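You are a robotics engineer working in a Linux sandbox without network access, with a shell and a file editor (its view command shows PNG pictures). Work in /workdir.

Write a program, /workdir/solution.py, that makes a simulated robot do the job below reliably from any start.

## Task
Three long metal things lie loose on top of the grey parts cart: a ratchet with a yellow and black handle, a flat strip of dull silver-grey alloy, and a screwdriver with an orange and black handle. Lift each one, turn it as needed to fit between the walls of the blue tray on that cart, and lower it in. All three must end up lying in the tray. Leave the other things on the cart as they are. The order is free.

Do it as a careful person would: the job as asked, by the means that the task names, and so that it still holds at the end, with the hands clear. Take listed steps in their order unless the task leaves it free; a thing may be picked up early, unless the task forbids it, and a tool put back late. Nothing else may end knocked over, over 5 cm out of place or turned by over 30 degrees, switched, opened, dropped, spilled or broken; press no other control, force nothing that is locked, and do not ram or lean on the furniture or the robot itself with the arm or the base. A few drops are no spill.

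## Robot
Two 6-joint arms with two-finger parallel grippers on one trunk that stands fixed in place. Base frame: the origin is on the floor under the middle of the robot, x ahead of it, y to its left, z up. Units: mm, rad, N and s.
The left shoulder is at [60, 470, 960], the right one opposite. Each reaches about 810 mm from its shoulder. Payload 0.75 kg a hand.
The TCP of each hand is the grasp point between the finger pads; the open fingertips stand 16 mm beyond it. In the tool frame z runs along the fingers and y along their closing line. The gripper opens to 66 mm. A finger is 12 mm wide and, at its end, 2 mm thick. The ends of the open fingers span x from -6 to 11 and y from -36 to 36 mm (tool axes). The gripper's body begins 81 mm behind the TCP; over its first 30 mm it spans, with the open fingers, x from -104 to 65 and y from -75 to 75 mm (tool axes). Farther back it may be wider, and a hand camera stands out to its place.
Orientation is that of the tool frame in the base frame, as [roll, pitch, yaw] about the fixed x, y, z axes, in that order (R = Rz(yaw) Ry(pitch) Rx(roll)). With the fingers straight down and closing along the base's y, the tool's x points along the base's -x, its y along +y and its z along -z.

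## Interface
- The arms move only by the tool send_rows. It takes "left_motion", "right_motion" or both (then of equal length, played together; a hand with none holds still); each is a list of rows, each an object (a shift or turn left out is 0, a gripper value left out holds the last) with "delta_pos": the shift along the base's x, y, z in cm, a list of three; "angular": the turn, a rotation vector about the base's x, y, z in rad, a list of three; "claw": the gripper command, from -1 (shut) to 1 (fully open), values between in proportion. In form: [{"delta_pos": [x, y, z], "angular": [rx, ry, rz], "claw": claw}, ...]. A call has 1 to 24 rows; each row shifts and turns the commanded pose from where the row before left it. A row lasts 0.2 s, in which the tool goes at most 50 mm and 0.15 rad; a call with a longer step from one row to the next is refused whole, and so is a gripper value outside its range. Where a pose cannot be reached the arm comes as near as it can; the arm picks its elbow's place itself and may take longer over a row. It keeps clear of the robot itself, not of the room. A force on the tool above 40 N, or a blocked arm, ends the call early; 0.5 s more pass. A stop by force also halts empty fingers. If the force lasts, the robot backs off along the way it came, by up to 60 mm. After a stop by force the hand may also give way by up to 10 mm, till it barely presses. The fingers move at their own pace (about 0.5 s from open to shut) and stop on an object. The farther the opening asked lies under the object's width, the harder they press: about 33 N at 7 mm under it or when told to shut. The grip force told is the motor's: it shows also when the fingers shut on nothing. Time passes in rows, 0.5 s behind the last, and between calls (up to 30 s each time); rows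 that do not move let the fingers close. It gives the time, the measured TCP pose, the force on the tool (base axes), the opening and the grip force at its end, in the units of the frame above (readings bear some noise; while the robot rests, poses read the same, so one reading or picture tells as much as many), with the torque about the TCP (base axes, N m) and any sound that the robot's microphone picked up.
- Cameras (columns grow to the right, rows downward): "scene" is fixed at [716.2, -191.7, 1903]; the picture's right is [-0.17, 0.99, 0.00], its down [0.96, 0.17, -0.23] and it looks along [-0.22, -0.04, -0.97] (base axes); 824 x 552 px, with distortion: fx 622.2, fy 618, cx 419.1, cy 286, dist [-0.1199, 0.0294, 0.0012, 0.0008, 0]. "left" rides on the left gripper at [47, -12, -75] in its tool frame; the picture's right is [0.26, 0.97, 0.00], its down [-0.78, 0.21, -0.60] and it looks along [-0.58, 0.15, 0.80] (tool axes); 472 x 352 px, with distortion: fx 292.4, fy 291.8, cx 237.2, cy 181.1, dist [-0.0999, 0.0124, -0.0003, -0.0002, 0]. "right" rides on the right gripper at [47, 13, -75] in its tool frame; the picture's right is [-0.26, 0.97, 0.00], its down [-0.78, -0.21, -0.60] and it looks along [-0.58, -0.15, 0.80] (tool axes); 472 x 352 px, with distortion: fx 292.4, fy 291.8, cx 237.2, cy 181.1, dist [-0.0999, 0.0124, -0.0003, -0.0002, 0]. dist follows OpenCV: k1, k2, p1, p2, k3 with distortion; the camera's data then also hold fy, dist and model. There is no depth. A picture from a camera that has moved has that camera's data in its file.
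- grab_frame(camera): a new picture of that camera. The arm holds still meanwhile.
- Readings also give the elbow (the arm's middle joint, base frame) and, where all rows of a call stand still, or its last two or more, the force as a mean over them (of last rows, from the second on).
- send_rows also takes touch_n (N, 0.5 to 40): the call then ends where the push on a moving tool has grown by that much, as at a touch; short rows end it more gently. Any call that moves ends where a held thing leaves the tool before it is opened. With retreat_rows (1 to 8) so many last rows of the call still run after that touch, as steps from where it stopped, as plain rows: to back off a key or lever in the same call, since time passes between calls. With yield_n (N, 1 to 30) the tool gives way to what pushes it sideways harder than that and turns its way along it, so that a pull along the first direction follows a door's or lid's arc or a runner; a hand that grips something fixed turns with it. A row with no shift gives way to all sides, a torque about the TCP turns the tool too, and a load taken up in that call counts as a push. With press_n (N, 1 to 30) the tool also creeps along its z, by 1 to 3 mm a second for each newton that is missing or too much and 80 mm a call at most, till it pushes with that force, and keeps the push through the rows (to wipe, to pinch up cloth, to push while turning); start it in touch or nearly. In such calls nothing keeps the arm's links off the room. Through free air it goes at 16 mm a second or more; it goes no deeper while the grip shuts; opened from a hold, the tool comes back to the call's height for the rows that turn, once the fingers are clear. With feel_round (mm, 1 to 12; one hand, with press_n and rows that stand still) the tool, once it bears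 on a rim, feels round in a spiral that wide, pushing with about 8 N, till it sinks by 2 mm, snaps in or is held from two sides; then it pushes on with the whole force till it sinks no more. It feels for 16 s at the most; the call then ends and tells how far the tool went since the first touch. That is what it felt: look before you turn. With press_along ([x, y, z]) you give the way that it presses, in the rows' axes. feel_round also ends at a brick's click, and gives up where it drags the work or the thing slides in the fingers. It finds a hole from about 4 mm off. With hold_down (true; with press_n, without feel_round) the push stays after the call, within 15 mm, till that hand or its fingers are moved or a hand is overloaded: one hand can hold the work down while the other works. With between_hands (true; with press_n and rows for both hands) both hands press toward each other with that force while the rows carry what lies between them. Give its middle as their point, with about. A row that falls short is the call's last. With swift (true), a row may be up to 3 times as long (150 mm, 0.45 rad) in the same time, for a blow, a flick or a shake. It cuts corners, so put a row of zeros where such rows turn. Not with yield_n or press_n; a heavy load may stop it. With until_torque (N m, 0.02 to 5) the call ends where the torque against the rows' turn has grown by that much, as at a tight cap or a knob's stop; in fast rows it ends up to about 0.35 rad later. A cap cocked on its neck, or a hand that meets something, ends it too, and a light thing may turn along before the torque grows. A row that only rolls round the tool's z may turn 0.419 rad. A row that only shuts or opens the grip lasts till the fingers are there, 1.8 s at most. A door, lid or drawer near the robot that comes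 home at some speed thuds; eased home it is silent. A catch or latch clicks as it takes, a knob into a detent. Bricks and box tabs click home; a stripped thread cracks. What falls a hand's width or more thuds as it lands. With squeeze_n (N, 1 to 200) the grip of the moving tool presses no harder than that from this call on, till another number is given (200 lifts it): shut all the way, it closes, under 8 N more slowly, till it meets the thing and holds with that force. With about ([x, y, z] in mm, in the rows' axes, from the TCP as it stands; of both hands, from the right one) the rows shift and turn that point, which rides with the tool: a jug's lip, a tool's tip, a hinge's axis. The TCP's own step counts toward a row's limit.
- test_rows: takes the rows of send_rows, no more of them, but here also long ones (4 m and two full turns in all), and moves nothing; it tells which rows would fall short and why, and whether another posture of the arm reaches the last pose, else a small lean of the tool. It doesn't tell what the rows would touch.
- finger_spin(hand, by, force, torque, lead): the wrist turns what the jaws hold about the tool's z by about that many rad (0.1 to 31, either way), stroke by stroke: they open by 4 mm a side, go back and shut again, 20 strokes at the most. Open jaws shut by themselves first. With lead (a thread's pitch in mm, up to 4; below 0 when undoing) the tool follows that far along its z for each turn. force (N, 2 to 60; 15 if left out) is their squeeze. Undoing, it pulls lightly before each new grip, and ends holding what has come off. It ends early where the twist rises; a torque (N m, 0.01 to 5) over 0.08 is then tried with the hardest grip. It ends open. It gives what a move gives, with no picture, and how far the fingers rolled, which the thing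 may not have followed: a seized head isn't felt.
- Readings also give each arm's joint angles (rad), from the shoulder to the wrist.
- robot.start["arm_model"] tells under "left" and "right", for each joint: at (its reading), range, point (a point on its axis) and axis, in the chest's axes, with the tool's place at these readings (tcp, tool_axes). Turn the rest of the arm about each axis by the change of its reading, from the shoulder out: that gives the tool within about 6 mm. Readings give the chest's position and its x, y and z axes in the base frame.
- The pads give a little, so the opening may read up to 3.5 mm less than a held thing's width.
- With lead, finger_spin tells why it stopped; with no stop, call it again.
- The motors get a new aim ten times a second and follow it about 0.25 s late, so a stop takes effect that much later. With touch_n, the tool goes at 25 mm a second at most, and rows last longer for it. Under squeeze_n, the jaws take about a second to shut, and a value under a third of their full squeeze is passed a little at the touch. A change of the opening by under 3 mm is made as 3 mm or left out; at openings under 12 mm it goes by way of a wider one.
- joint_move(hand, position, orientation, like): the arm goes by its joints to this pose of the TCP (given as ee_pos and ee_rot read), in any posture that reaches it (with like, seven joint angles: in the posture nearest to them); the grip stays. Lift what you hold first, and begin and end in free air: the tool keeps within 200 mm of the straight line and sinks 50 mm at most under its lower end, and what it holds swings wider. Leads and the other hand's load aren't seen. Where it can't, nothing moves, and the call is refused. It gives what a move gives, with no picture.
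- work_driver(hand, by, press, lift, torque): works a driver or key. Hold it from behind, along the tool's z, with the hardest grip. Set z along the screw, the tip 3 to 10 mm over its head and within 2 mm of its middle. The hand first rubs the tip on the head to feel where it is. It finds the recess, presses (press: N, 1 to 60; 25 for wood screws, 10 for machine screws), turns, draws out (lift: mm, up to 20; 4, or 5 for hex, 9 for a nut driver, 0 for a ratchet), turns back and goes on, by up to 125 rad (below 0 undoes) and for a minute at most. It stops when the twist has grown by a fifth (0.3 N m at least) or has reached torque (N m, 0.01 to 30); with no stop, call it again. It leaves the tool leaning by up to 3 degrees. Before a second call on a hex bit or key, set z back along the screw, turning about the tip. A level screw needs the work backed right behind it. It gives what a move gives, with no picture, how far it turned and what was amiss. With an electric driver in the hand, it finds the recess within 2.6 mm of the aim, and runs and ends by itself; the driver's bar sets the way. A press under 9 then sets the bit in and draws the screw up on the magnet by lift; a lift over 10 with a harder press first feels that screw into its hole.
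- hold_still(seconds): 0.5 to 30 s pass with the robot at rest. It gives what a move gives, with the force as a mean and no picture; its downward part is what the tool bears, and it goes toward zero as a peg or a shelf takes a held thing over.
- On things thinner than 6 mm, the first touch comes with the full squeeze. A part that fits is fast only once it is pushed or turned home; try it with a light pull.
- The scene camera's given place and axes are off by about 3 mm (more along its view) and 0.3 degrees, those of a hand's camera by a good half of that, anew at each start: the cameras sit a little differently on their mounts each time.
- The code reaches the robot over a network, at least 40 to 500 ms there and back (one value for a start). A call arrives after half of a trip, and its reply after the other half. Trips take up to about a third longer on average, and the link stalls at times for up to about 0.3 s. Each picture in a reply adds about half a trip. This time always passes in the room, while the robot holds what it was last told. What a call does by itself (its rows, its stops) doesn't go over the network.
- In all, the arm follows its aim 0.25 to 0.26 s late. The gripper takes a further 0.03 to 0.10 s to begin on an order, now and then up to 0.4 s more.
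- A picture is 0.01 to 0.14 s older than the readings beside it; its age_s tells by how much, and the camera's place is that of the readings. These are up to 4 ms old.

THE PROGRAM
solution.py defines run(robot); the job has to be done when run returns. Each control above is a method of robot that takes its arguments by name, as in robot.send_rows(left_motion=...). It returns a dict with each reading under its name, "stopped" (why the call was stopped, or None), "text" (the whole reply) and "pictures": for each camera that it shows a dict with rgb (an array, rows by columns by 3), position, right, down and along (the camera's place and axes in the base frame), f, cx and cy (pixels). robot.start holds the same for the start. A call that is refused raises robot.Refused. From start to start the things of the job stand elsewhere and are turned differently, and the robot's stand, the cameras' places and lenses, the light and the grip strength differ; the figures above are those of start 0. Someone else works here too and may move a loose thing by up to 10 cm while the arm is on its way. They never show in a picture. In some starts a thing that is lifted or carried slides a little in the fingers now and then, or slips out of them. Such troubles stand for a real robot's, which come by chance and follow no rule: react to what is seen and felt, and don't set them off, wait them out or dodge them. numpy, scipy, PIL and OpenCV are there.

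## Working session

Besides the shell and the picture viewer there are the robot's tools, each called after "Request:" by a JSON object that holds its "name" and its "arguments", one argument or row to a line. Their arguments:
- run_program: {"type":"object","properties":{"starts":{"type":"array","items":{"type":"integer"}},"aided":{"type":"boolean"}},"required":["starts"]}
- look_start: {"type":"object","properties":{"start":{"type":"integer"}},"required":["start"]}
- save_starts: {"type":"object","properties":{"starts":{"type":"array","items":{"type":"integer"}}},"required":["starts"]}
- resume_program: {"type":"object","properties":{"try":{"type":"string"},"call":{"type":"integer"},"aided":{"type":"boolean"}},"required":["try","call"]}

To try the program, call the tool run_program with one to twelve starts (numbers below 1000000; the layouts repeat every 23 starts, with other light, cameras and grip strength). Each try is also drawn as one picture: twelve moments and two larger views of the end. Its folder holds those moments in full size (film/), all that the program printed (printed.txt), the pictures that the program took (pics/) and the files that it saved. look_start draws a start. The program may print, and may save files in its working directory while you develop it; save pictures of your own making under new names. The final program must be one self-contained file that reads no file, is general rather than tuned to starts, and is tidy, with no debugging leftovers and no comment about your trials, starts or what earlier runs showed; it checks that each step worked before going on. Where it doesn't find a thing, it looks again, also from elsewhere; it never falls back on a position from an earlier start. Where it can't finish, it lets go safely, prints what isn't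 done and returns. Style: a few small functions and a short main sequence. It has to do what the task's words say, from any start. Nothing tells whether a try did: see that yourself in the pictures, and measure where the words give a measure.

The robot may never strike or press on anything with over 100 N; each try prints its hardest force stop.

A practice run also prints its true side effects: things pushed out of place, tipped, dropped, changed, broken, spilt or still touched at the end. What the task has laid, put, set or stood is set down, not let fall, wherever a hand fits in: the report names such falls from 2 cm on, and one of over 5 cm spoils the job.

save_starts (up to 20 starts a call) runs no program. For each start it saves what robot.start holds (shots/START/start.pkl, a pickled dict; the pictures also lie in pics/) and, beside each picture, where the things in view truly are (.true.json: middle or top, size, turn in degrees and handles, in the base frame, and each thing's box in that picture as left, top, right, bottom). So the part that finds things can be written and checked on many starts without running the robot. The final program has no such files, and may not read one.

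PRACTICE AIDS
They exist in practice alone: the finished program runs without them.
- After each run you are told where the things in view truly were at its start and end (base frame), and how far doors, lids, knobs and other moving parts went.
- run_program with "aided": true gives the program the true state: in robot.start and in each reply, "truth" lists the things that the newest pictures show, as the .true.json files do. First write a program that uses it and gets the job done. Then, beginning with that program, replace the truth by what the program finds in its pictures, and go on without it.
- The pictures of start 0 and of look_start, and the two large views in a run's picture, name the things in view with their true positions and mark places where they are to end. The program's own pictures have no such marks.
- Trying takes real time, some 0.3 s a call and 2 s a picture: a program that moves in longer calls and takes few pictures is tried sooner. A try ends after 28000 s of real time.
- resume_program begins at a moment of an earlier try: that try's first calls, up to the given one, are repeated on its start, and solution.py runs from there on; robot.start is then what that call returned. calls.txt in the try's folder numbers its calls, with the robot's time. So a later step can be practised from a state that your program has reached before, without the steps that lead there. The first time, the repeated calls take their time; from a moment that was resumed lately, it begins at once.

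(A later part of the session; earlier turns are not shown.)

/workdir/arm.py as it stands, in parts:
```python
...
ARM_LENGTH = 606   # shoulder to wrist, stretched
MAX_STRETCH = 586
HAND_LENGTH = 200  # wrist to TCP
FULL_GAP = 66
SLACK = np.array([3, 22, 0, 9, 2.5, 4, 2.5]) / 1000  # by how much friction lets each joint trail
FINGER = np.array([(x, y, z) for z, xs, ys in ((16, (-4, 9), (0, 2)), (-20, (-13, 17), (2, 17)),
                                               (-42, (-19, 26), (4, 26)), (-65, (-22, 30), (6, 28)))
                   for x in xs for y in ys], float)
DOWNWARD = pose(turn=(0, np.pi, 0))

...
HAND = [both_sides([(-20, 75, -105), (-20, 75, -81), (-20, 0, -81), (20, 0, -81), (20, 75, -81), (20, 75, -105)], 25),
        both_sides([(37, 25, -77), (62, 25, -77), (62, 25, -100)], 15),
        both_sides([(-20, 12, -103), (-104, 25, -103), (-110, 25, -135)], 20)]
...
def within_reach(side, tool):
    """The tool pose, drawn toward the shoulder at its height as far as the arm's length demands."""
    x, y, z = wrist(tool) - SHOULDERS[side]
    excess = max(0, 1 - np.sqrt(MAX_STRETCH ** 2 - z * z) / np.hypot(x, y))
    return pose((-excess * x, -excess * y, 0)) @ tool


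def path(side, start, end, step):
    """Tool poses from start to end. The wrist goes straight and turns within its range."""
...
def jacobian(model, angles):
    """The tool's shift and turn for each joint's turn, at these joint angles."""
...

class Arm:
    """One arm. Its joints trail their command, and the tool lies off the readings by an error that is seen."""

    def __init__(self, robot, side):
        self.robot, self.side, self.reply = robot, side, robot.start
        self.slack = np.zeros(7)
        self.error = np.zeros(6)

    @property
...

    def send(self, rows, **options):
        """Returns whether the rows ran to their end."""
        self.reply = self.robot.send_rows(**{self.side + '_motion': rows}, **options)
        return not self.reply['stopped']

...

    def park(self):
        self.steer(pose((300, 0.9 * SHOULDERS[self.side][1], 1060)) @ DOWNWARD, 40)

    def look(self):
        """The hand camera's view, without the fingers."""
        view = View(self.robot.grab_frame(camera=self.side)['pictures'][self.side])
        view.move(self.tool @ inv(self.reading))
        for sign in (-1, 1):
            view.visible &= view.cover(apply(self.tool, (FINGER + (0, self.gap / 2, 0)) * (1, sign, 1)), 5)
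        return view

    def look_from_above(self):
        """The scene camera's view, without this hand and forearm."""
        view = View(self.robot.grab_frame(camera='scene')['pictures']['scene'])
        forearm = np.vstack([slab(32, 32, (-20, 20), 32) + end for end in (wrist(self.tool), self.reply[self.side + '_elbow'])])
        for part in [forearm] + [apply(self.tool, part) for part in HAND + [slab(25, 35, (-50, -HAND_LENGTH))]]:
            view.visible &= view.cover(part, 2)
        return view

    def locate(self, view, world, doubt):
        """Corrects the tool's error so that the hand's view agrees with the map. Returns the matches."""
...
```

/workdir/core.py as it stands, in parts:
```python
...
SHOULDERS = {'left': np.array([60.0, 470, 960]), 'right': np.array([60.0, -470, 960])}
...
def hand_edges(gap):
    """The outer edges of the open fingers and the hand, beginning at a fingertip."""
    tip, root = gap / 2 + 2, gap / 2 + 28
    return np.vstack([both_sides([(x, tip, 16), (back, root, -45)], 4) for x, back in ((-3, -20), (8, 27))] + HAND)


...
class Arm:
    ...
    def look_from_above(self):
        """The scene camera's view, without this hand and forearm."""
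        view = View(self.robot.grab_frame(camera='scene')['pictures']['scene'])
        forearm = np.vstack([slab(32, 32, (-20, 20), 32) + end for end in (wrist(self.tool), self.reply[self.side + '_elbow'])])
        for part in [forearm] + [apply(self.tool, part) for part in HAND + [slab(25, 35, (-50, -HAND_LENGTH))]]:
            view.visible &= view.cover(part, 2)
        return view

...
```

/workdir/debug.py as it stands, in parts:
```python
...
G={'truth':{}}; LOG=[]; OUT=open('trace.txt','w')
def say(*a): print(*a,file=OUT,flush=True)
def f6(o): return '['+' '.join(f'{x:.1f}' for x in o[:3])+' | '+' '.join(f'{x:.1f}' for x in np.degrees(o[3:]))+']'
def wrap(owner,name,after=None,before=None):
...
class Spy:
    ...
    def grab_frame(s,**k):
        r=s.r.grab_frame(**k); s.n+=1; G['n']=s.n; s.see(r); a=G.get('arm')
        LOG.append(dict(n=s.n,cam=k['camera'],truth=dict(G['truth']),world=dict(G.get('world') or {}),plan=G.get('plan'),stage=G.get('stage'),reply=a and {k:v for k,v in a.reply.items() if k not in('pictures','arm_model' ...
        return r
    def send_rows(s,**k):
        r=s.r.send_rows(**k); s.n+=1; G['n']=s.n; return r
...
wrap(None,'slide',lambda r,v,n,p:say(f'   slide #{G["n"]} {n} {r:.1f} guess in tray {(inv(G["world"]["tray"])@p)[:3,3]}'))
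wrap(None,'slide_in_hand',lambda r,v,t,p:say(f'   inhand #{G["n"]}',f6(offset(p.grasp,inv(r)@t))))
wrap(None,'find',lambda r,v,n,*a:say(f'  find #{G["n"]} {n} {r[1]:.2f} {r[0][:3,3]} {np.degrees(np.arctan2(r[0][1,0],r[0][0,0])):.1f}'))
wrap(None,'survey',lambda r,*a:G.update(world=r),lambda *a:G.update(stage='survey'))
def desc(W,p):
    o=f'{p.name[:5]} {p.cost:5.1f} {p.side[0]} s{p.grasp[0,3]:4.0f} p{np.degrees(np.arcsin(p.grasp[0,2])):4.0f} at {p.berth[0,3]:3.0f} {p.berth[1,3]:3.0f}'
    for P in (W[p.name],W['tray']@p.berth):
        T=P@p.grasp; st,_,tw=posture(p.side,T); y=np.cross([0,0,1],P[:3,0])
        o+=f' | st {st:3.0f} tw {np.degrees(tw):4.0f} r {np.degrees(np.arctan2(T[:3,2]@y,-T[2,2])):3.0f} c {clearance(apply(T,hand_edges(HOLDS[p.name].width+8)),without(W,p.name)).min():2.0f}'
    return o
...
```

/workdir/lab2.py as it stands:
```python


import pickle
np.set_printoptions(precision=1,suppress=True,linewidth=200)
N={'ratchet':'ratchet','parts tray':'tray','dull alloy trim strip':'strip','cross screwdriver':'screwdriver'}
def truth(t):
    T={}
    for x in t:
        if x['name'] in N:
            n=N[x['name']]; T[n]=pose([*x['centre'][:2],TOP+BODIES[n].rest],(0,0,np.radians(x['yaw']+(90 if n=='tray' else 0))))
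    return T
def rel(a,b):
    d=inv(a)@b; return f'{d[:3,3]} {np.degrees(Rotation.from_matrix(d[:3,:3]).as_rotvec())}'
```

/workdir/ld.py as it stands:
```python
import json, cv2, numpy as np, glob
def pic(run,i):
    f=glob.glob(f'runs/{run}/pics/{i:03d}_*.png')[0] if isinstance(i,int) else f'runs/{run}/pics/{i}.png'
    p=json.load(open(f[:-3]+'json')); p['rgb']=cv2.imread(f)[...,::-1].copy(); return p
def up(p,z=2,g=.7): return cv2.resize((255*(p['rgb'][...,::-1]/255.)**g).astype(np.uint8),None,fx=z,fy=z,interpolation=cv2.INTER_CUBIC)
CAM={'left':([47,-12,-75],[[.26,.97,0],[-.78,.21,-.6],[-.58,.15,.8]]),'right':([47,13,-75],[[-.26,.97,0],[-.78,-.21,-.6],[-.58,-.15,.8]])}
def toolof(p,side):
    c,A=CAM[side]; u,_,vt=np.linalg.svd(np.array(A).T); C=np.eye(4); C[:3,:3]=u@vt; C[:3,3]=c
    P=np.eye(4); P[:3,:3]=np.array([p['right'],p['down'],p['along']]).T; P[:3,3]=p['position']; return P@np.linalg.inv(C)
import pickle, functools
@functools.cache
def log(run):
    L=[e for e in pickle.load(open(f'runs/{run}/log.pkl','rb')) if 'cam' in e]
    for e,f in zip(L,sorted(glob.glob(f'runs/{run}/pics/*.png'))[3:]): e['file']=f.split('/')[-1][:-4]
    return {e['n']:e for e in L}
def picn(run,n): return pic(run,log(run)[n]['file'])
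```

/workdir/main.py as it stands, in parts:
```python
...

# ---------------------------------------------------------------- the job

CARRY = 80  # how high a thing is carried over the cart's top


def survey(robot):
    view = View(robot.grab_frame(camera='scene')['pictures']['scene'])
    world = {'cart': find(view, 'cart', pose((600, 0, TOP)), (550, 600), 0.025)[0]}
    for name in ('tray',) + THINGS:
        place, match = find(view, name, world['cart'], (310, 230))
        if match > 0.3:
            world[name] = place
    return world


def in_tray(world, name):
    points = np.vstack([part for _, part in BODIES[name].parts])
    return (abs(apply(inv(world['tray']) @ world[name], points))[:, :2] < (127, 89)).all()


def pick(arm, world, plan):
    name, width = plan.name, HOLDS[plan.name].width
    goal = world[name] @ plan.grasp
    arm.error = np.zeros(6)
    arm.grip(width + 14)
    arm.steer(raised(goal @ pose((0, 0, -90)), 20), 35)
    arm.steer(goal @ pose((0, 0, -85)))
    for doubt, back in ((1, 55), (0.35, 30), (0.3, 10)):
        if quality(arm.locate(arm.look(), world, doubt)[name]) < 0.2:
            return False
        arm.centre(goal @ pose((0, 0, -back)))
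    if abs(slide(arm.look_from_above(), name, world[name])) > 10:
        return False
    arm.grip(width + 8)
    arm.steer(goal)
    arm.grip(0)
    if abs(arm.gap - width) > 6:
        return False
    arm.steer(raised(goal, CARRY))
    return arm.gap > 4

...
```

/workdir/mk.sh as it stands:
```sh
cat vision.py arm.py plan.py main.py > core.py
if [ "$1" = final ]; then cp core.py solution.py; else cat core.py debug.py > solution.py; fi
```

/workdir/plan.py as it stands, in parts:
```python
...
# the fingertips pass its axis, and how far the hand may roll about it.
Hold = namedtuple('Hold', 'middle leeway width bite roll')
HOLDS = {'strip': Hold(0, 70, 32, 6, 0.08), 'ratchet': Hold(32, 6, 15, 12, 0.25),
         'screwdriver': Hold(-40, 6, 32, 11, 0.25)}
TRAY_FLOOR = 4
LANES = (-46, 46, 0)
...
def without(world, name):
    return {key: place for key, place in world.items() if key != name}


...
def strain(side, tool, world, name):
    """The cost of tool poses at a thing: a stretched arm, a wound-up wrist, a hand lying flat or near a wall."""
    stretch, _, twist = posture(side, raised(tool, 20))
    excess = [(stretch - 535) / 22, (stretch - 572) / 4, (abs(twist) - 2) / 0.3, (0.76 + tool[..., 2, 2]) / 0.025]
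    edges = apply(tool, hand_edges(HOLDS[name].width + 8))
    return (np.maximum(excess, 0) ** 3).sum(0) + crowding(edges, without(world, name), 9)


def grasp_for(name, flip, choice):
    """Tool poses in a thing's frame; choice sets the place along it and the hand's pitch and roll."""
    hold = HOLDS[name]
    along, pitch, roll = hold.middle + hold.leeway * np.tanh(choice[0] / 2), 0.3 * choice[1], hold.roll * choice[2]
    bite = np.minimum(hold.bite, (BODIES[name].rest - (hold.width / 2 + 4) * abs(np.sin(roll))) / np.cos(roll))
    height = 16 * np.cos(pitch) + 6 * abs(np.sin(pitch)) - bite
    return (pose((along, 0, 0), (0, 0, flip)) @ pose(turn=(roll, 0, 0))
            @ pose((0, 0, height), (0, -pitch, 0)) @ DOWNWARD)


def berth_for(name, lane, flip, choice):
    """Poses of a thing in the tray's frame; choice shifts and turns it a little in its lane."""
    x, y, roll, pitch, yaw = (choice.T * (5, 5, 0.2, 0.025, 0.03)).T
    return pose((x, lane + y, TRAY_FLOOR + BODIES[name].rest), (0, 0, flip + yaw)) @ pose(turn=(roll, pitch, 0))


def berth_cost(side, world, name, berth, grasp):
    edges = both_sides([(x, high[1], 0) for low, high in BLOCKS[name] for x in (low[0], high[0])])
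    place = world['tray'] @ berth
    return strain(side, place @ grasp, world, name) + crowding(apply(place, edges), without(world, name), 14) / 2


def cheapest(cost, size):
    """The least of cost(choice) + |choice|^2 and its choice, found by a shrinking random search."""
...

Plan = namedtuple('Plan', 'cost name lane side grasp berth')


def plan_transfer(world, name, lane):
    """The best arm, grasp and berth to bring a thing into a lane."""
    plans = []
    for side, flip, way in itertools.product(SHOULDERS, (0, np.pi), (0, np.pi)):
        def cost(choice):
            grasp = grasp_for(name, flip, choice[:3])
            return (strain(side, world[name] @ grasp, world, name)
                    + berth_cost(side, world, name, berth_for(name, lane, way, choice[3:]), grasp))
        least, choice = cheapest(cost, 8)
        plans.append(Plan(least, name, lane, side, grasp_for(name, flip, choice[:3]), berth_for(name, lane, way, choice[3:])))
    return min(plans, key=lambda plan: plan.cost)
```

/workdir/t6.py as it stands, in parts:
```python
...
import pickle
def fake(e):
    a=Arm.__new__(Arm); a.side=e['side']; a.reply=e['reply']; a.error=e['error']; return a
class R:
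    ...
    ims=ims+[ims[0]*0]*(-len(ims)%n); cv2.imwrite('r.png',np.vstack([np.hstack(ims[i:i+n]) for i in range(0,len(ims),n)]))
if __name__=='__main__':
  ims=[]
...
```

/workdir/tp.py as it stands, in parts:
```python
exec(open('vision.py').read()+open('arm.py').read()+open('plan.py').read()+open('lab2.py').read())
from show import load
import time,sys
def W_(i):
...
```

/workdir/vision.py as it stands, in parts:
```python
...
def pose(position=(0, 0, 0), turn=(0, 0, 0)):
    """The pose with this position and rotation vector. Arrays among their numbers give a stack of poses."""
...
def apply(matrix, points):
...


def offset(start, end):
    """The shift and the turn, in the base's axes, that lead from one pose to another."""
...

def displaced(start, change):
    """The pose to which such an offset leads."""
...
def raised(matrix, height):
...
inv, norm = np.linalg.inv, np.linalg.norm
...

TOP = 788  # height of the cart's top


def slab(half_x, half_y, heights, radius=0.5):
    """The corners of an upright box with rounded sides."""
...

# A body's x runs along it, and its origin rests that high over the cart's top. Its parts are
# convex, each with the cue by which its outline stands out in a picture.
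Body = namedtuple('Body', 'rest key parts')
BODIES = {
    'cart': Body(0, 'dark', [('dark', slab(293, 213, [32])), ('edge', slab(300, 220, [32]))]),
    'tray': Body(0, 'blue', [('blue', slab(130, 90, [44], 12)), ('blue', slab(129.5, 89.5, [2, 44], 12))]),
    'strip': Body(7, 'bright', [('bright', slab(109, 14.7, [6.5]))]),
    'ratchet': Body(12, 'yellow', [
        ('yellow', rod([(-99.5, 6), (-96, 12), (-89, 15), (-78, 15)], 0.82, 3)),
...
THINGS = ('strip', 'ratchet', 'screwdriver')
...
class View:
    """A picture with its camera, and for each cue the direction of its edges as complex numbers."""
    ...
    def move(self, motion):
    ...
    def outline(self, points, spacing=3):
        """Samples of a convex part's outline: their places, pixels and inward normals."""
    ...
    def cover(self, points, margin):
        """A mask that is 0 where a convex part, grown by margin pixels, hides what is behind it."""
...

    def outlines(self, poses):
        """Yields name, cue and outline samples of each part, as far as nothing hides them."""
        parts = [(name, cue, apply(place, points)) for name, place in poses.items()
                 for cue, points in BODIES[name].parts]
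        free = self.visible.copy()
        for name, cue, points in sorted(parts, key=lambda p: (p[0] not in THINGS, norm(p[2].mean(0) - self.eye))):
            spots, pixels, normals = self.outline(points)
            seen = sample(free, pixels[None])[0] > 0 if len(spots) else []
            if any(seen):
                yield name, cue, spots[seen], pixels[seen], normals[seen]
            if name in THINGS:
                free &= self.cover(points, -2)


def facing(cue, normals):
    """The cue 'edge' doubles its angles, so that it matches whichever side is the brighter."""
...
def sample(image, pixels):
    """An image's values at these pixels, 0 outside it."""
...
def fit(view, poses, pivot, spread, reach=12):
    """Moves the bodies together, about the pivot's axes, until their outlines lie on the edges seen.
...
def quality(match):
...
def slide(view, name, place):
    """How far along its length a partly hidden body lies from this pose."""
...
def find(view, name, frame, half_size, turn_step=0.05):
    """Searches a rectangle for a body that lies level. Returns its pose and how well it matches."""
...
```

View /workdir/r.png

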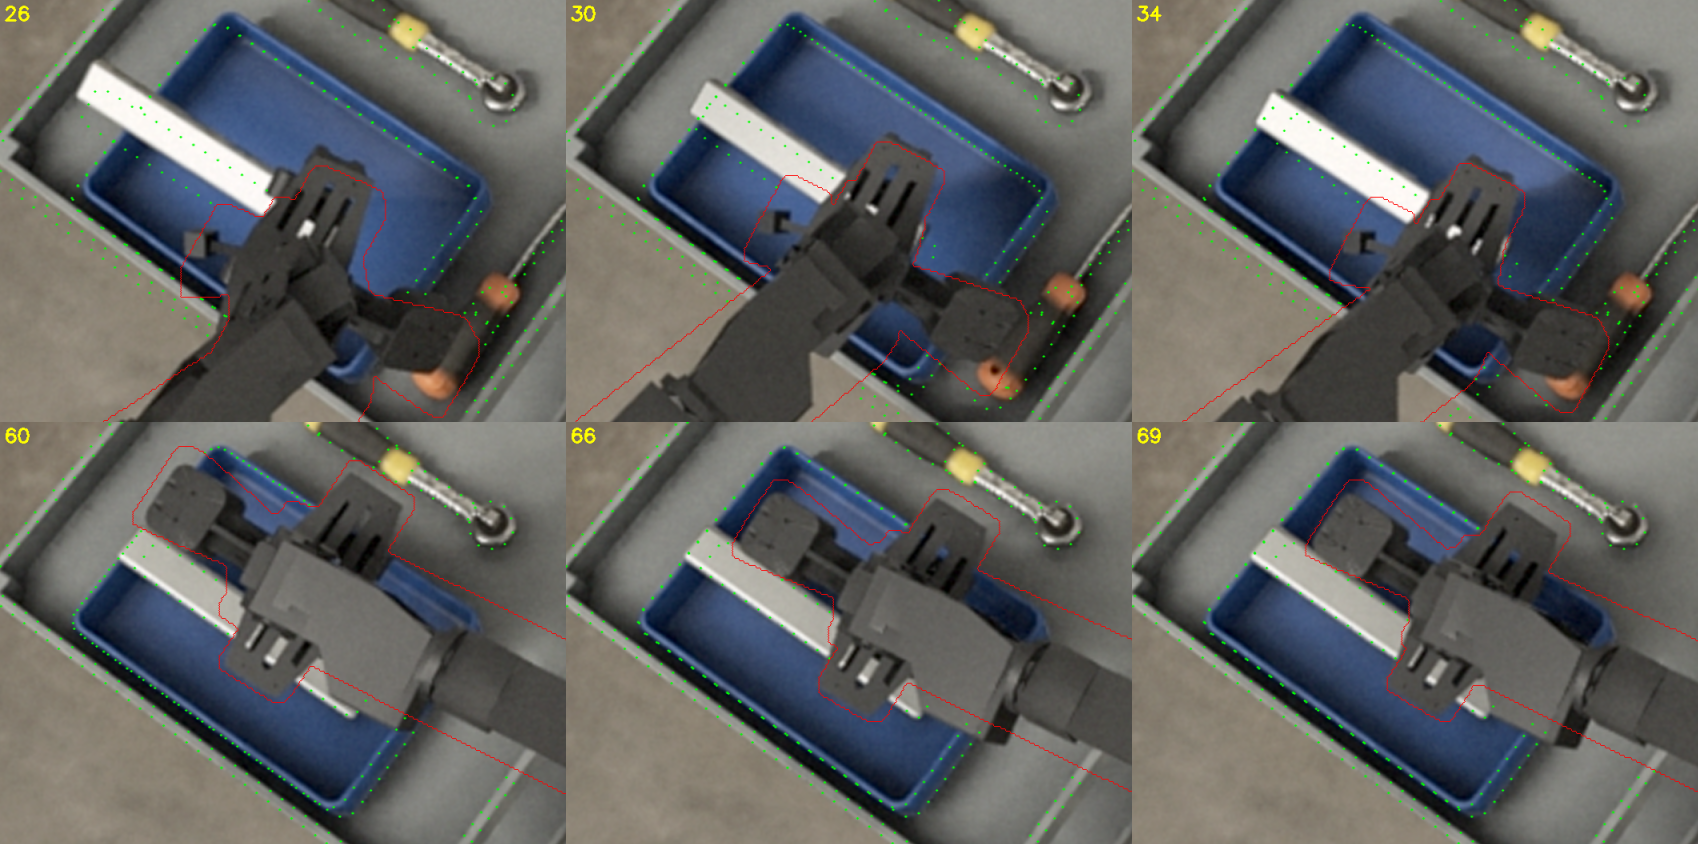

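```bash
cd /workdir && export OMP_NUM_THREADS=1 && python - <<'E'
s=open('vision.py').read()
s=s.replace("""# A body's x runs along it, and its origin rests that high over the cart's top. Its parts are
# convex, each with the cue by which its outline stands out in a picture.""","""def fingers(gap, sections):
    \"\"\"The corners of both fingers in the tool frame, from so many of their cross sections.\"\"\"
    shape = [(16, (-1.7, 8), (0, 2.2)), (-15, (-11.4, 14.8), (2.3, 13.8)),
             (-42, (-20, 25), (4, 26)), (-65, (-23, 30), (6, 28))]
    return [np.array([(x, side * (gap / 2 + y), z) for z, xs, ys in shape[:sections] for x in xs for y in ys])
            for side in (-1, 1)]


# A body's x runs along it, and its origin rests that high over the cart's top. Its parts are convex,
# each with the cue by which its outline stands out in a picture. The key cue tells that it is there.""")
s=s.replace("BODIES = {\n","BODIES = {\n    'fingertips': Body(0, 'dark', [('dark', finger) for finger in fingers(FULL_GAP, 2)]),\n")
s=s.replace("TOP = 788  # height of the cart's top\n","TOP = 788  # height of the cart's top\nFULL_GAP = 66\n")
open('vision.py','w').write(s)
s=open('arm.py').read()
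s=s.replace("FULL_GAP = 66\n","")
a=s.index("FINGER = "); b=s.index("DOWNWARD =")
s=s[:a]+s[b:]
s=s.replace("""        self.slack = np.zeros(7)
        self.error = np.zeros(6)
""","""        self.command, self.slack, self.error = self.reading, np.zeros(7), np.zeros(6)
        view = View(robot.start['pictures'][side])
        motion, match = fit(view, {'fingertips': self.reading}, self.reading, (2, 2, 2, 0, 0, 0), 25)
        self.mount = inv(motion @ self.reading) @ self.reading if quality(match['fingertips']) > 0.4 else np.eye(4)
""")
s=s.replace("""        view.move(self.tool @ inv(self.reading))
        for sign in (-1, 1):
            view.visible &= view.cover(apply(self.tool, (FINGER + (0, self.gap / 2, 0)) * (1, sign, 1)), 5)
        return view""","""        view.move(self.tool @ self.mount @ inv(self.reading))
        view.hide(self.tool, fingers(self.gap, 4), 4)
        return view""")
s=s.replace("""        for part in [forearm] + [apply(self.tool, part) for part in HAND + [slab(25, 35, (-50, -HAND_LENGTH))]]:
            view.visible &= view.cover(part, 2)
""","""        view.hide(np.eye(4), [forearm], 2)
        view.hide(self.tool, HAND + fingers(self.gap, 4) + [slab(25, 35, (-50, -HAND_LENGTH))], 2)
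""")
a=s.index("    def send(self"); b=s.index("    def park(self")
s=s[:a]+'''    def send(self, rows):
        """Returns whether the rows ran to their end."""
        self.reply = self.robot.send_rows(**{self.side + '_motion': rows})
        if self.reply['stopped']:
            self.command, self.slack = self.reading, np.zeros(7)
        return not self.reply['stopped']

    def grip(self, gap):
        self.send([{'claw': 2 * min(gap / FULL_GAP, 1) - 1}, {'delta_pos': [0, 0, 0]}])

    def steer(self, target, step=8):
        """Moves the tool to the target, allowing for its sag and taking up the slack of joints that reverse."""
        model, angles = self.robot.start['arm_model'][self.side], np.array(self.reply[self.side + '_joint angles'])
        poses = path(self.side, self.reading, within_reach(self.side, displaced(target, -self.error)), step)
        effect, rows = jacobian(model, angles), []
        sag = offset(self.reading, self.command) - effect @ self.slack
        for here, there in zip(poses, poses[1:]):
            turns = np.linalg.pinv(effect) @ offset(here, there)
            angles, self.slack = angles + turns, np.clip(self.slack + 15 * turns, -SLACK, SLACK)
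            effect = jacobian(model, angles)
            command = displaced(there, sag + effect @ self.slack)
            rows += rows_for(offset(self.command, command))
            self.command = command
        return all(self.send(rows[i:i + 24]) for i in range(0, len(rows), 24))

    def centre(self, target):
        """Steers to the target and works off the sideways miss. Returns False if something holds the hand up."""
        for _ in range(3):
            free = self.steer(target)
            miss = offset(target, self.tool)
            if not free or miss[2] > 8:
                return False
            if norm(miss[:2]) < 1.5:
                break
        return True

'''+s[b:]
s=s.replace('''class Arm:''','''def rows_for(change):
    parts = 1 + int(max(norm(change[:3]) / 45, norm(change[3:]) / 0.14))
    return parts * [{'delta_pos': (change[:3] / parts / 10).tolist(), 'angular': (change[3:] / parts).tolist()}]


class Arm:''')
s=s.replace("MAX_STRETCH = 586","MAX_STRETCH = 584")
open('arm.py','w').write(s)
s=open('vision.py').read()
s=s.replace('''    def outlines(self, poses):''','''    def hide(self, place, parts, margin):
        for part in parts:
            self.visible &= self.cover(apply(place, part), margin)

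    def outlines(self, poses):''')
open('vision.py','w').write(s)
s=open('t6.py').read()
s=s.replace("def fake(e):\n    a=Arm.__new__(Arm);","""@functools.cache
def mount(run,side):
    p=pic(run,'000_'+side); T=toolof(p,side); v=View(p); m,_=fit(v,{'fingertips':T},T,(2,2,2,0,0,0),25); return inv(m@T)@T
def fake(e):
    a=Arm.__new__(Arm); a.mount=mount(e['run'],e['side']);""")
s=s[:s.index("if __name__")]
open('t6.py','w').write(s)
s=open('ld.py').read()
s=s.replace("e['file']=f.split('/')[-1][:-4]","e['file']=f.split('/')[-1][:-4]; e['run']=run")
open('ld.py','w').write(s)
E
sh mk.sh; ls runs/009_start5/pics | head -8
cat > dim.py <<'E'
"""residual profiles in mm for each part's edges in pick views"""
from t6 import *
np.set_printoptions(precision=1,suppress=True,linewidth=200)
V=[]
for run in ('009_start11','009_start5','009_start8','007_start11','007_start5','007_start2'):
    for n,e in log(run).items():
        if e['stage']=='pick' and e['cam']!='scene' and n<(58 if run=='007_start2' else 80):
            a=fake(e); a.robot=R(picn(run,n)); v=a.look(); vs=View(picn(run,max(k for k,x in log(run).items() if k<n and x['stage']=='survey')))
            V.append((a,v,{k:p for k,p in e['world'].items()},run,n))
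            W=V[-1][2]
            for k in W: W[k]=fit(vs,{k:W[k]},W[k],(3,3,0,0,0,.02),6)[0]@W[k]
            m=a.locate(v,W,1); print(run,n,a.error*[1,1,1,57,57,57],{k[:3]:round(float(quality(x)),2) for k,x in m.items() if len(x)>10})
            v.edges={k:v.edges[k].astype(np.complex64) for k in ('dark','edge','blue','bright')}
def score(name,cue,part):
    t=c=0
    for a,v,W,_,_ in V:
        _,px,n=v.outline(apply(W[name],part))
        if len(px):
            ok=sample(v.visible,px[None])[0]>0; t+=np.maximum((sample(v.edges[cue],px[None])[0]/facing(cue,n)).real,0)[ok].sum(); c+=ok.sum()
    return 100*t/c
for h in (28,30,32,34,36): print('inner',h,np.array([score('cart','dark',slab(80+w,w,[h])) for w in range(208,217)]))
for h in (28,30,32,34,36): print('outer',h,np.array([score('cart','edge',slab(80+w,w,[h])) for w in range(216,225)]))
for h in (40,42,44,46): print('rim',h,np.array([score('tray','blue',slab(40+w,w,[h],12)) for w in range(87,94)]))
print('hull',np.array([score('tray','blue',slab(40+w,w,[2,44],12)) for w in range(87,94)]))
E
python dim.py
```

```text
000_left.json
000_left.png
000_right.json
000_right.png
000_scene.json
000_scene.png
003_scene.json
003_scene.png
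009_start11 8 [ -4.2 -10.5  -7.3   5.5  -1.2  -0.8] {'car': 0.77, 'tra': 0.62, 'str': 0.62}
009_start11 10 [ -4.9 -11.3  -7.4   5.9  -0.5  -0.8] {'car': 0.72, 'tra': 0.64, 'str': 0.56}
009_start11 12 [ -4.9 -10.5  -7.4   5.3  -0.5  -0.5] {'car': 0.66, 'tra': 0.59, 'str': 0.53}
009_start11 45 [ 9.6  7.   1.  -3.2  0.5 -1.9] {'car': 0.81, 'tra': 0.78, 'str': 0.81, 'scr': 0.64}
009_start11 48 [ 4.9  4.6  0.6 -2.2 -1.3 -1.2] {'car': 0.76, 'tra': 0.74, 'str': 0.78, 'scr': 0.53}
009_start11 50 [ 4.   1.2  0.2 -0.8 -2.7 -1.1] {'car': 0.79, 'tra': 0.77, 'scr': 0.6}
009_start5 7 [-3.4 -7.4  0.8  1.1 -2.4 -0.1] {'car': 0.85, 'tra': 0.83, 'str': 0.82}
009_start5 9 [-3.5 -5.5 -0.4  0.7 -2.9 -0.5] {'car': 0.95, 'tra': 0.75, 'str': 0.82}
009_start5 11 [-2.4 -5.8 -1.   1.1 -3.3 -0.5] {'car': 0.93, 'tra': 0.6, 'str': 0.8}
009_start5 39 [-1.8 -7.1  1.8 -1.6 -0.3 -0.8] {'car': 0.71, 'tra': 0.92, 'rat': 0.53}
009_start5 41 [-3.9 -7.8  6.2 -0.3 -1.1 -0.7] {'car': 0.89, 'tra': 0.91, 'rat': 0.67}
009_start5 43 [-3.4 -7.9  5.5 -0.6 -0.7 -1.1] {'car': 0.69, 'tra': 0.89, 'rat': 0.6}
009_start5 71 [-4.9 -7.1  2.6 -1.7 -0.2  0.1] {'car': 0.85, 'tra': 0.81, 'str': 0.78, 'scr': 0.6}
009_start5 74 [-4.6 -7.6  1.4 -2.  -0.   0.2] {'car': 0.82, 'tra': 0.81, 'str': 0.88, 'scr': 0.59}
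009_start5 77 [-3.7 -8.8  0.8 -1.7  0.3  0.4] {'car': 0.8, 'tra': 0.79, 'str': 0.65, 'scr': 0.6}
009_start8 7 [-1.9 -4.7  0.1  0.7 -2.5  1.5] {'car': 0.86, 'tra': 0.83, 'str': 0.8}
009_start8 10 [-3.  -2.7 -0.3  0.8 -3.7  1.1] {'car': 0.81, 'tra': 0.74, 'str': 0.78}
009_start8 12 [-3.1 -1.8 -0.5  1.5 -4.2  1.2] {'car': 0.9, 'tra': 0.68, 'str': 0.77}
009_start8 39 [-0.3  4.4 -3.1 -1.1  0.5 -1.4] {'car': 0.89, 'tra': 0.88, 'rat': 0.52}
009_start8 41 [-0.2  4.9 -3.3 -1.   0.6 -1.1] {'car': 0.84, 'tra': 0.87, 'rat': 0.45}
009_start8 44 [-1.2  4.9 -2.1 -2.   0.3 -1.2] {'car': 0.51, 'tra': 0.79, 'rat': 0.46}
009_start8 71 [-4.5 -2.5  3.  -1.8  0.5  1.6] {'car': 0.77, 'tra': 0.88, 'str': 0.65, 'rat': 0.36, 'scr': 0.48}
009_start8 74 [-4.6 -1.9  2.2 -2.8  0.5  2. ] {'car': 0.79, 'tra': 0.75, 'str': 0.67, 'scr': 0.53}
009_start8 76 [-3.9 -4.1  1.4 -2.3  0.4  2. ] {'car': 0.72, 'tra': 0.74, 'str': 0.21, 'scr': 0.54}
007_start11 7 [-2.5 -7.4 -6.5  3.9 -1.2 -1.2] {'car': 0.83, 'tra': 0.6, 'str': 0.77}
007_start11 10 [-3.1 -9.2 -8.1  4.5 -1.9 -1.6] {'car': 0.79, 'tra': 0.5, 'str': 0.8}
007_start11 13 [ -6.2  -7.6 -10.6   7.1  -5.1  -1.8] {'car': 0.72, 'tra': 0.53, 'str': 0.79}
007_start11 43 [ 9.2  7.4  3.9 -1.7 -0.1 -1.8] {'car': 0.78, 'tra': 0.8, 'str': 0.72, 'scr': 0.63}
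007_start11 46 [ 4.9  3.9  1.5 -1.6 -1.6 -0.5] {'car': 0.71, 'tra': 0.73, 'str': 0.81, 'scr': 0.43}
007_start11 48 [ 6.7  6.1  2.4 -2.5  0.5 -1.4] {'car': 0.66, 'tra': 0.42, 'str': 0.83, 'scr': 0.47}
007_start5 8 [-1.4 -7.   2.8 -1.7 -0.2 -0.9] {'car': 0.53, 'tra': 0.89}
007_start5 10 [-3.2 -6.5  4.2 -1.2 -0.6 -2. ] {'car': 0.66, 'tra': 0.84, 'rat': 0.61}
007_start5 15 [-2.4 -8.9  1.1 -1.9 -0.2 -1.7] {'car': 0.68, 'tra': 0.86, 'rat': 0.53}
007_start5 30 [-1.2 -7.2  0.5 -1.9 -0.2 -0.6] {'car': 0.73, 'tra': 0.92}
007_start5 32 [-3.3 -7.9  3.  -1.1 -0.7 -0.8] {'car': 0.83, 'tra': 0.77, 'rat': 0.76}
007_start5 35 [-5.1 -5.8  7.4 -0.2 -1.5 -1.7] {'car': 0.83, 'rat': 0.8}
007_start5 64 [-5.1 -6.7  0.8  1.2 -2.7 -0.2] {'car': 0.84, 'tra': 0.82, 'str': 0.82, 'rat': 0.26}
007_start5 66 [-5.8 -1.5  0.4 -0.4 -2.1 -0.5] {'car': 0.87, 'tra': 0.69, 'str': 0.75, 'rat': 0.23}
007_start5 69 [-5.4 -2.7 -0.1  0.5 -3.1 -0.6] {'car': 0.93, 'tra': 0.63, 'str': 0.76, 'rat': 0.85}
007_start2 7 [-8.1  6.3  3.7 -1.3 -2.1 -0.3] {'car': 0.62, 'tra': 0.71, 'str': 0.31, 'rat': 0.0}
007_start2 17 [-1.8  7.9 -0.1 -1.8  0.1  0.9] {'car': 0.63, 'tra': 0.35, 'str': 0.06, 'rat': 0.05}
007_start2 31 [-7.3  6.5 -0.8 -1.2 -0.1  0.6] {'car': 0.51, 'tra': 0.3, 'str': 0.07, 'rat': 0.07}
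007_start2 40 [-6.3  1.5  0.4 -0.5 -2.1  1.6] {'car': 0.54, 'tra': 0.3, 'str': 0.06, 'rat': 0.08}
007_start2 54 [ 3.5  0.2 -6.5 -0.1 -2.8 -0.6] {'car': 0.38, 'tra': 0.19, 'str': 0.54, 'rat': 0.0}
inner 28 [31.3 28.8 28.5 27.4 26.9 32.8 47.2 57.7 50.6]
inner 30 [29.6 27.8 29.1 30.1 35.2 56.9 67.1 56.8 42.2]
inner 32 [32.7 33.7 37.4 46.3 66.2 76.9 63.  43.  29.8]
inner 34 [37.7 42.  49.9 65.5 70.2 55.3 33.8 20.7 16.9]
inner 36 [35.3 43.5 56.4 57.9 46.5 29.3 17.5 13.8 14.8]
outer 28 [18.   8.7  5.2  5.1  7.4 11.9 16.9 20.5 13.5]
outer 30 [10.5  9.2  9.6 10.8 14.4 24.6 22.6 13.  11. ]
outer 32 [11.4 10.4 10.4 13.8 33.  17.3 11.6 10.   9.5]
outer 34 [ 6.9  8.7 15.1 25.4 12.8  6.7  5.5  5.4  5.4]
outer 36 [ 7.  13.9 17.6 10.   5.   3.9  4.   4.2  4.3]
rim 40 [42.8 52.7 49.2 41.  36.1 29.5 26.1]
rim 42 [27.2 50.9 59.  54.8 42.4 30.3 25.1]
rim 44 [19.4 26.4 56.4 71.  50.  33.3 25.1]
rim 46 [19.9 22.9 32.3 51.6 55.3 42.6 30.6]
hull [52.5 54.7 66.6 62.2 24.6  5.9  3.1]
```

```bash
cd /workdir && export OMP_NUM_THREADS=1 && python - <<'E'
s=open('plan.py').read()
s=s.replace("""Hold = namedtuple('Hold', 'middle leeway width bite roll')
HOLDS = {'strip': Hold(0, 70, 32, 6, 0.08), 'ratchet': Hold(32, 6, 15, 12, 0.25),
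         'screwdriver': Hold(-40, 6, 32, 11, 0.25)}""","""Hold = namedtuple('Hold', 'middle leeway width opening bite roll')
HOLDS = {'strip': Hold(0, 70, 31, 39, 3.5, 0.08), 'ratchet': Hold(32, 6, 15, 28, 11, 0.25),
         'screwdriver': Hold(-40, 6, 32, 42, 10, 0.25)}""")
s=s.replace("hand_edges(HOLDS[name].width + 8)","hand_edges(HOLDS[name].opening)").replace("(hold.width / 2 + 4)","hold.opening / 2")
s=s.replace("(stretch - 572) / 4","(stretch - 570) / 4")
a=s.index("Plan = namedtuple")
s=s[:a]+'''Plan = namedtuple('Plan', 'cost name lane side grasp berth')


def plan_transfer(world, name, lane):
    """The best arm, grasp and berth to bring a thing into a lane."""
    plans = []
    for side, flip, way in itertools.product(SHOULDERS, (0, np.pi), (0, np.pi)):
        def cost(choice):
            grasp = grasp_for(name, flip, choice[:3])
            return (strain(side, world[name] @ grasp, world, name)
                    + berth_cost(side, world, name, berth_for(name, lane, way, choice[3:]), grasp))
        least, choice = cheapest(cost, 8)
        plans.append(Plan(least, name, lane, side, grasp_for(name, flip, choice[:3]), berth_for(name, lane, way, choice[3:])))
    return min(plans, key=lambda plan: plan.cost)


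def plan_next(world, names):
    """Shares out the lanes among these things and returns the plan for the hardest of them."""
    plans = {(name, lane): plan_transfer(world, name, lane) for name in names for lane in LANES}
    shares = [[plans[pair] for pair in zip(names, lanes)] for lanes in itertools.permutations(LANES)]
    return max(min(shares, key=lambda share: sum(plan.cost for plan in share)), key=lambda plan: plan.cost)
'''
open('plan.py','w').write(s)
open('main.py','w').write('''

# ---------------------------------------------------------------- the job

CARRY = 80  # how high a thing is carried over the cart's top


def survey(view):
    world = {'cart': find(view, 'cart', pose((600, 0, TOP)), (500, 600), 0.025)[0]}
    for name in ('tray',) + THINGS:
        place, match = find(view, name, world['cart'], (320, 240))
        if match > 0.3:
            world[name] = place
    return world


def in_tray(world, name):
    points = np.vstack([part for _, part in BODIES[name].parts])
    return (abs(apply(inv(world['tray']) @ world[name], points))[:, :2] < (127, 89)).all()


def follow_tray(view, world):
    """The map after a new look at the cart and the tray. Things go along with what they lie on."""
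    motions = {}
    for name in ('cart', 'tray'):
        place, match = find(view, name, world['cart'], (400, 320), 0.025)
        place = place @ pose(turn=(0, 0, np.pi * (place[:3, 0] @ world[name][:3, 0] < 0)))
        motions[name] = place @ inv(world[name]) if match > 0.3 else np.eye(4)
    return {name: motions.get(name, motions['tray' if in_tray(world, name) else 'cart']) @ world[name] for name in world}


def pick(arm, world, plan):
    name, hold = plan.name, HOLDS[plan.name]
    place = world[name]
    arm.error = np.zeros(6)
    arm.grip(hold.opening)
    arm.steer(raised(place @ plan.grasp @ pose((0, 0, -90)), 20), 35)
    arm.steer(place @ plan.grasp @ pose((0, 0, -85)))
    for doubt, back in ((1, 55), (0.35, 30), (0.3, 12)):
        view = arm.look()
        arm.locate(view, world, doubt)
        motion, match = fit(view, {name: world[name]}, world[name], (3, 3, 0, 0, 0, 0.02), 15)
        goal = motion @ world[name] @ plan.grasp
        if quality(match[name]) < 0.3 or not arm.centre(goal @ pose((0, 0, -back))):
            return False
    if not arm.steer(goal) or offset(goal, arm.tool)[2] > 7:
        return False
    arm.grip(0)
    if abs(arm.gap - hold.width) > 5 or abs(slide(arm.look_from_above(), name, world[name])) > 14:
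        return False
    arm.steer(raised(goal, CARRY))
    return arm.gap > 4


def held_pose(view, tool, plan):
    """Where the hand camera shows the held thing. It is then hidden from the view."""
    place = tool @ inv(plan.grasp)
    pivot = place @ pose((plan.grasp[0, 3], 0, 0))
    for scale in (1, 0.25):
        motion, match = fit(view, {plan.name: place}, pivot, scale * np.array([8, 1, 3, 0, 0.08, 0.04]), round(50 * scale))
        place = motion @ place
    view.hide(place, [part for _, part in BODIES[plan.name].parts], 6)
    return place, quality(match[plan.name])


def put(arm, world, plan):
    name, world = plan.name, without(world, plan.name)
    world = follow_tray(arm.look_from_above(), world)
    arm.steer(raised(world['tray'] @ plan.berth @ plan.grasp, CARRY), 25)
    for doubt, height in ((0.8, 60), (0.35, 45), (0.3, 12)):
        if arm.gap < 4:
            return False
        view, above = arm.look(), arm.look_from_above()
        world = follow_tray(above, world)
        grasp = inv(held_pose(view, arm.tool, plan)[0]) @ arm.tool
        arm.locate(view, world, doubt)
        held = arm.tool @ inv(grasp)
        motion, match = fit(above, {name: held}, held, (12, 4, 0, 0, 0, 0.03), 18)
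        along = (inv(held) @ motion @ held)[0, 3] * (quality(match[name]) > 0.5)
        yaw = offset(plan.grasp, grasp)[5]
        grasp = displaced(plan.grasp, np.array([grasp[0, 3] - plan.grasp[0, 3] - along, 0, 0, 0, 0, yaw]))
        goal = world['tray'] @ plan.berth @ grasp
        arm.centre(raised(goal, height))
    arm.steer(raised(goal, -3))
    return True


def withdraw(arm):
    arm.grip(arm.gap + 8)
    arm.steer(raised(arm.tool @ pose((0, 0, -70)), 40), 12)
    arm.park()


def run(robot):
    arms = {side: Arm(robot, side) for side in SHOULDERS}
    for arm in arms.values():
        arm.park()
    for _ in range(7):
        world = survey(View(robot.grab_frame(camera='scene')['pictures']['scene']))
        left = [name for name in THINGS if name in world and not in_tray(world, name)]
        if not left:
            break
        plan = plan_next(world, left)
        if pick(arms[plan.side], world, plan):
            put(arms[plan.side], world, plan)
        withdraw(arms[plan.side])
''')
s=open('debug.py').read()
s=s.replace("HOLDS[p.name].width+8","HOLDS[p.name].opening")
s=s.replace("""wrap(None,'slide_in_hand',lambda r,v,t,p:say(f'   inhand #{G["n"]}',f6(offset(p.grasp,inv(r)@t))))""","""wrap(None,'held_pose',lambda r,v,t,p:say(f'   inhand #{G["n"]}',f6(offset(p.grasp,inv(r[0])@t)),f'{r[1]:.2f}'))
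def a_fit(r,v,P,pv,sp,*a):
    if tuple(sp)[0]==12 or a==(15,): say(f'   {"scene" if a!=(15,) else "thing"} fit',f6(offset(np.eye(4),inv(pv)@r[0]@pv)),[(round(float(quality(m)),2),len(m)) for m in r[1].values()],'at',(inv(G["world"]["tray"])@r[0]@pv)[:3,3])
wrap(None,'fit',a_fit)
wrap(None,'follow_tray',lambda r,*a:G.update(world=r))""")
s=s.replace("""wrap(None,'find',lambda r,v,n,*a:say(""","""wrap(None,'find',lambda r,v,n,*a:(G['stage']=='survey' or r[1]<.5) and say(""")
open('debug.py','w').write(s)
E
sed -i 's/HOLDS\[p.name\].width+8/HOLDS[p.name].opening/' tp.py
cat > tr.sh <<'E'
# tr.sh RUN [from to]: compact trace
grep -v "^    #[0-9]* . rows.*st [0-9]* *$" runs/$1/trace.txt | sed 's/want.*miss/miss/; s/^ *//; s/TRUE \([a-z]*\) ([^)]*)/T \1/' | cut -c1-170 | sed -n "${2:-1},${3:-1000}p"
E
sh mk.sh; python -c "import solution"
```

```text
(no output)
```

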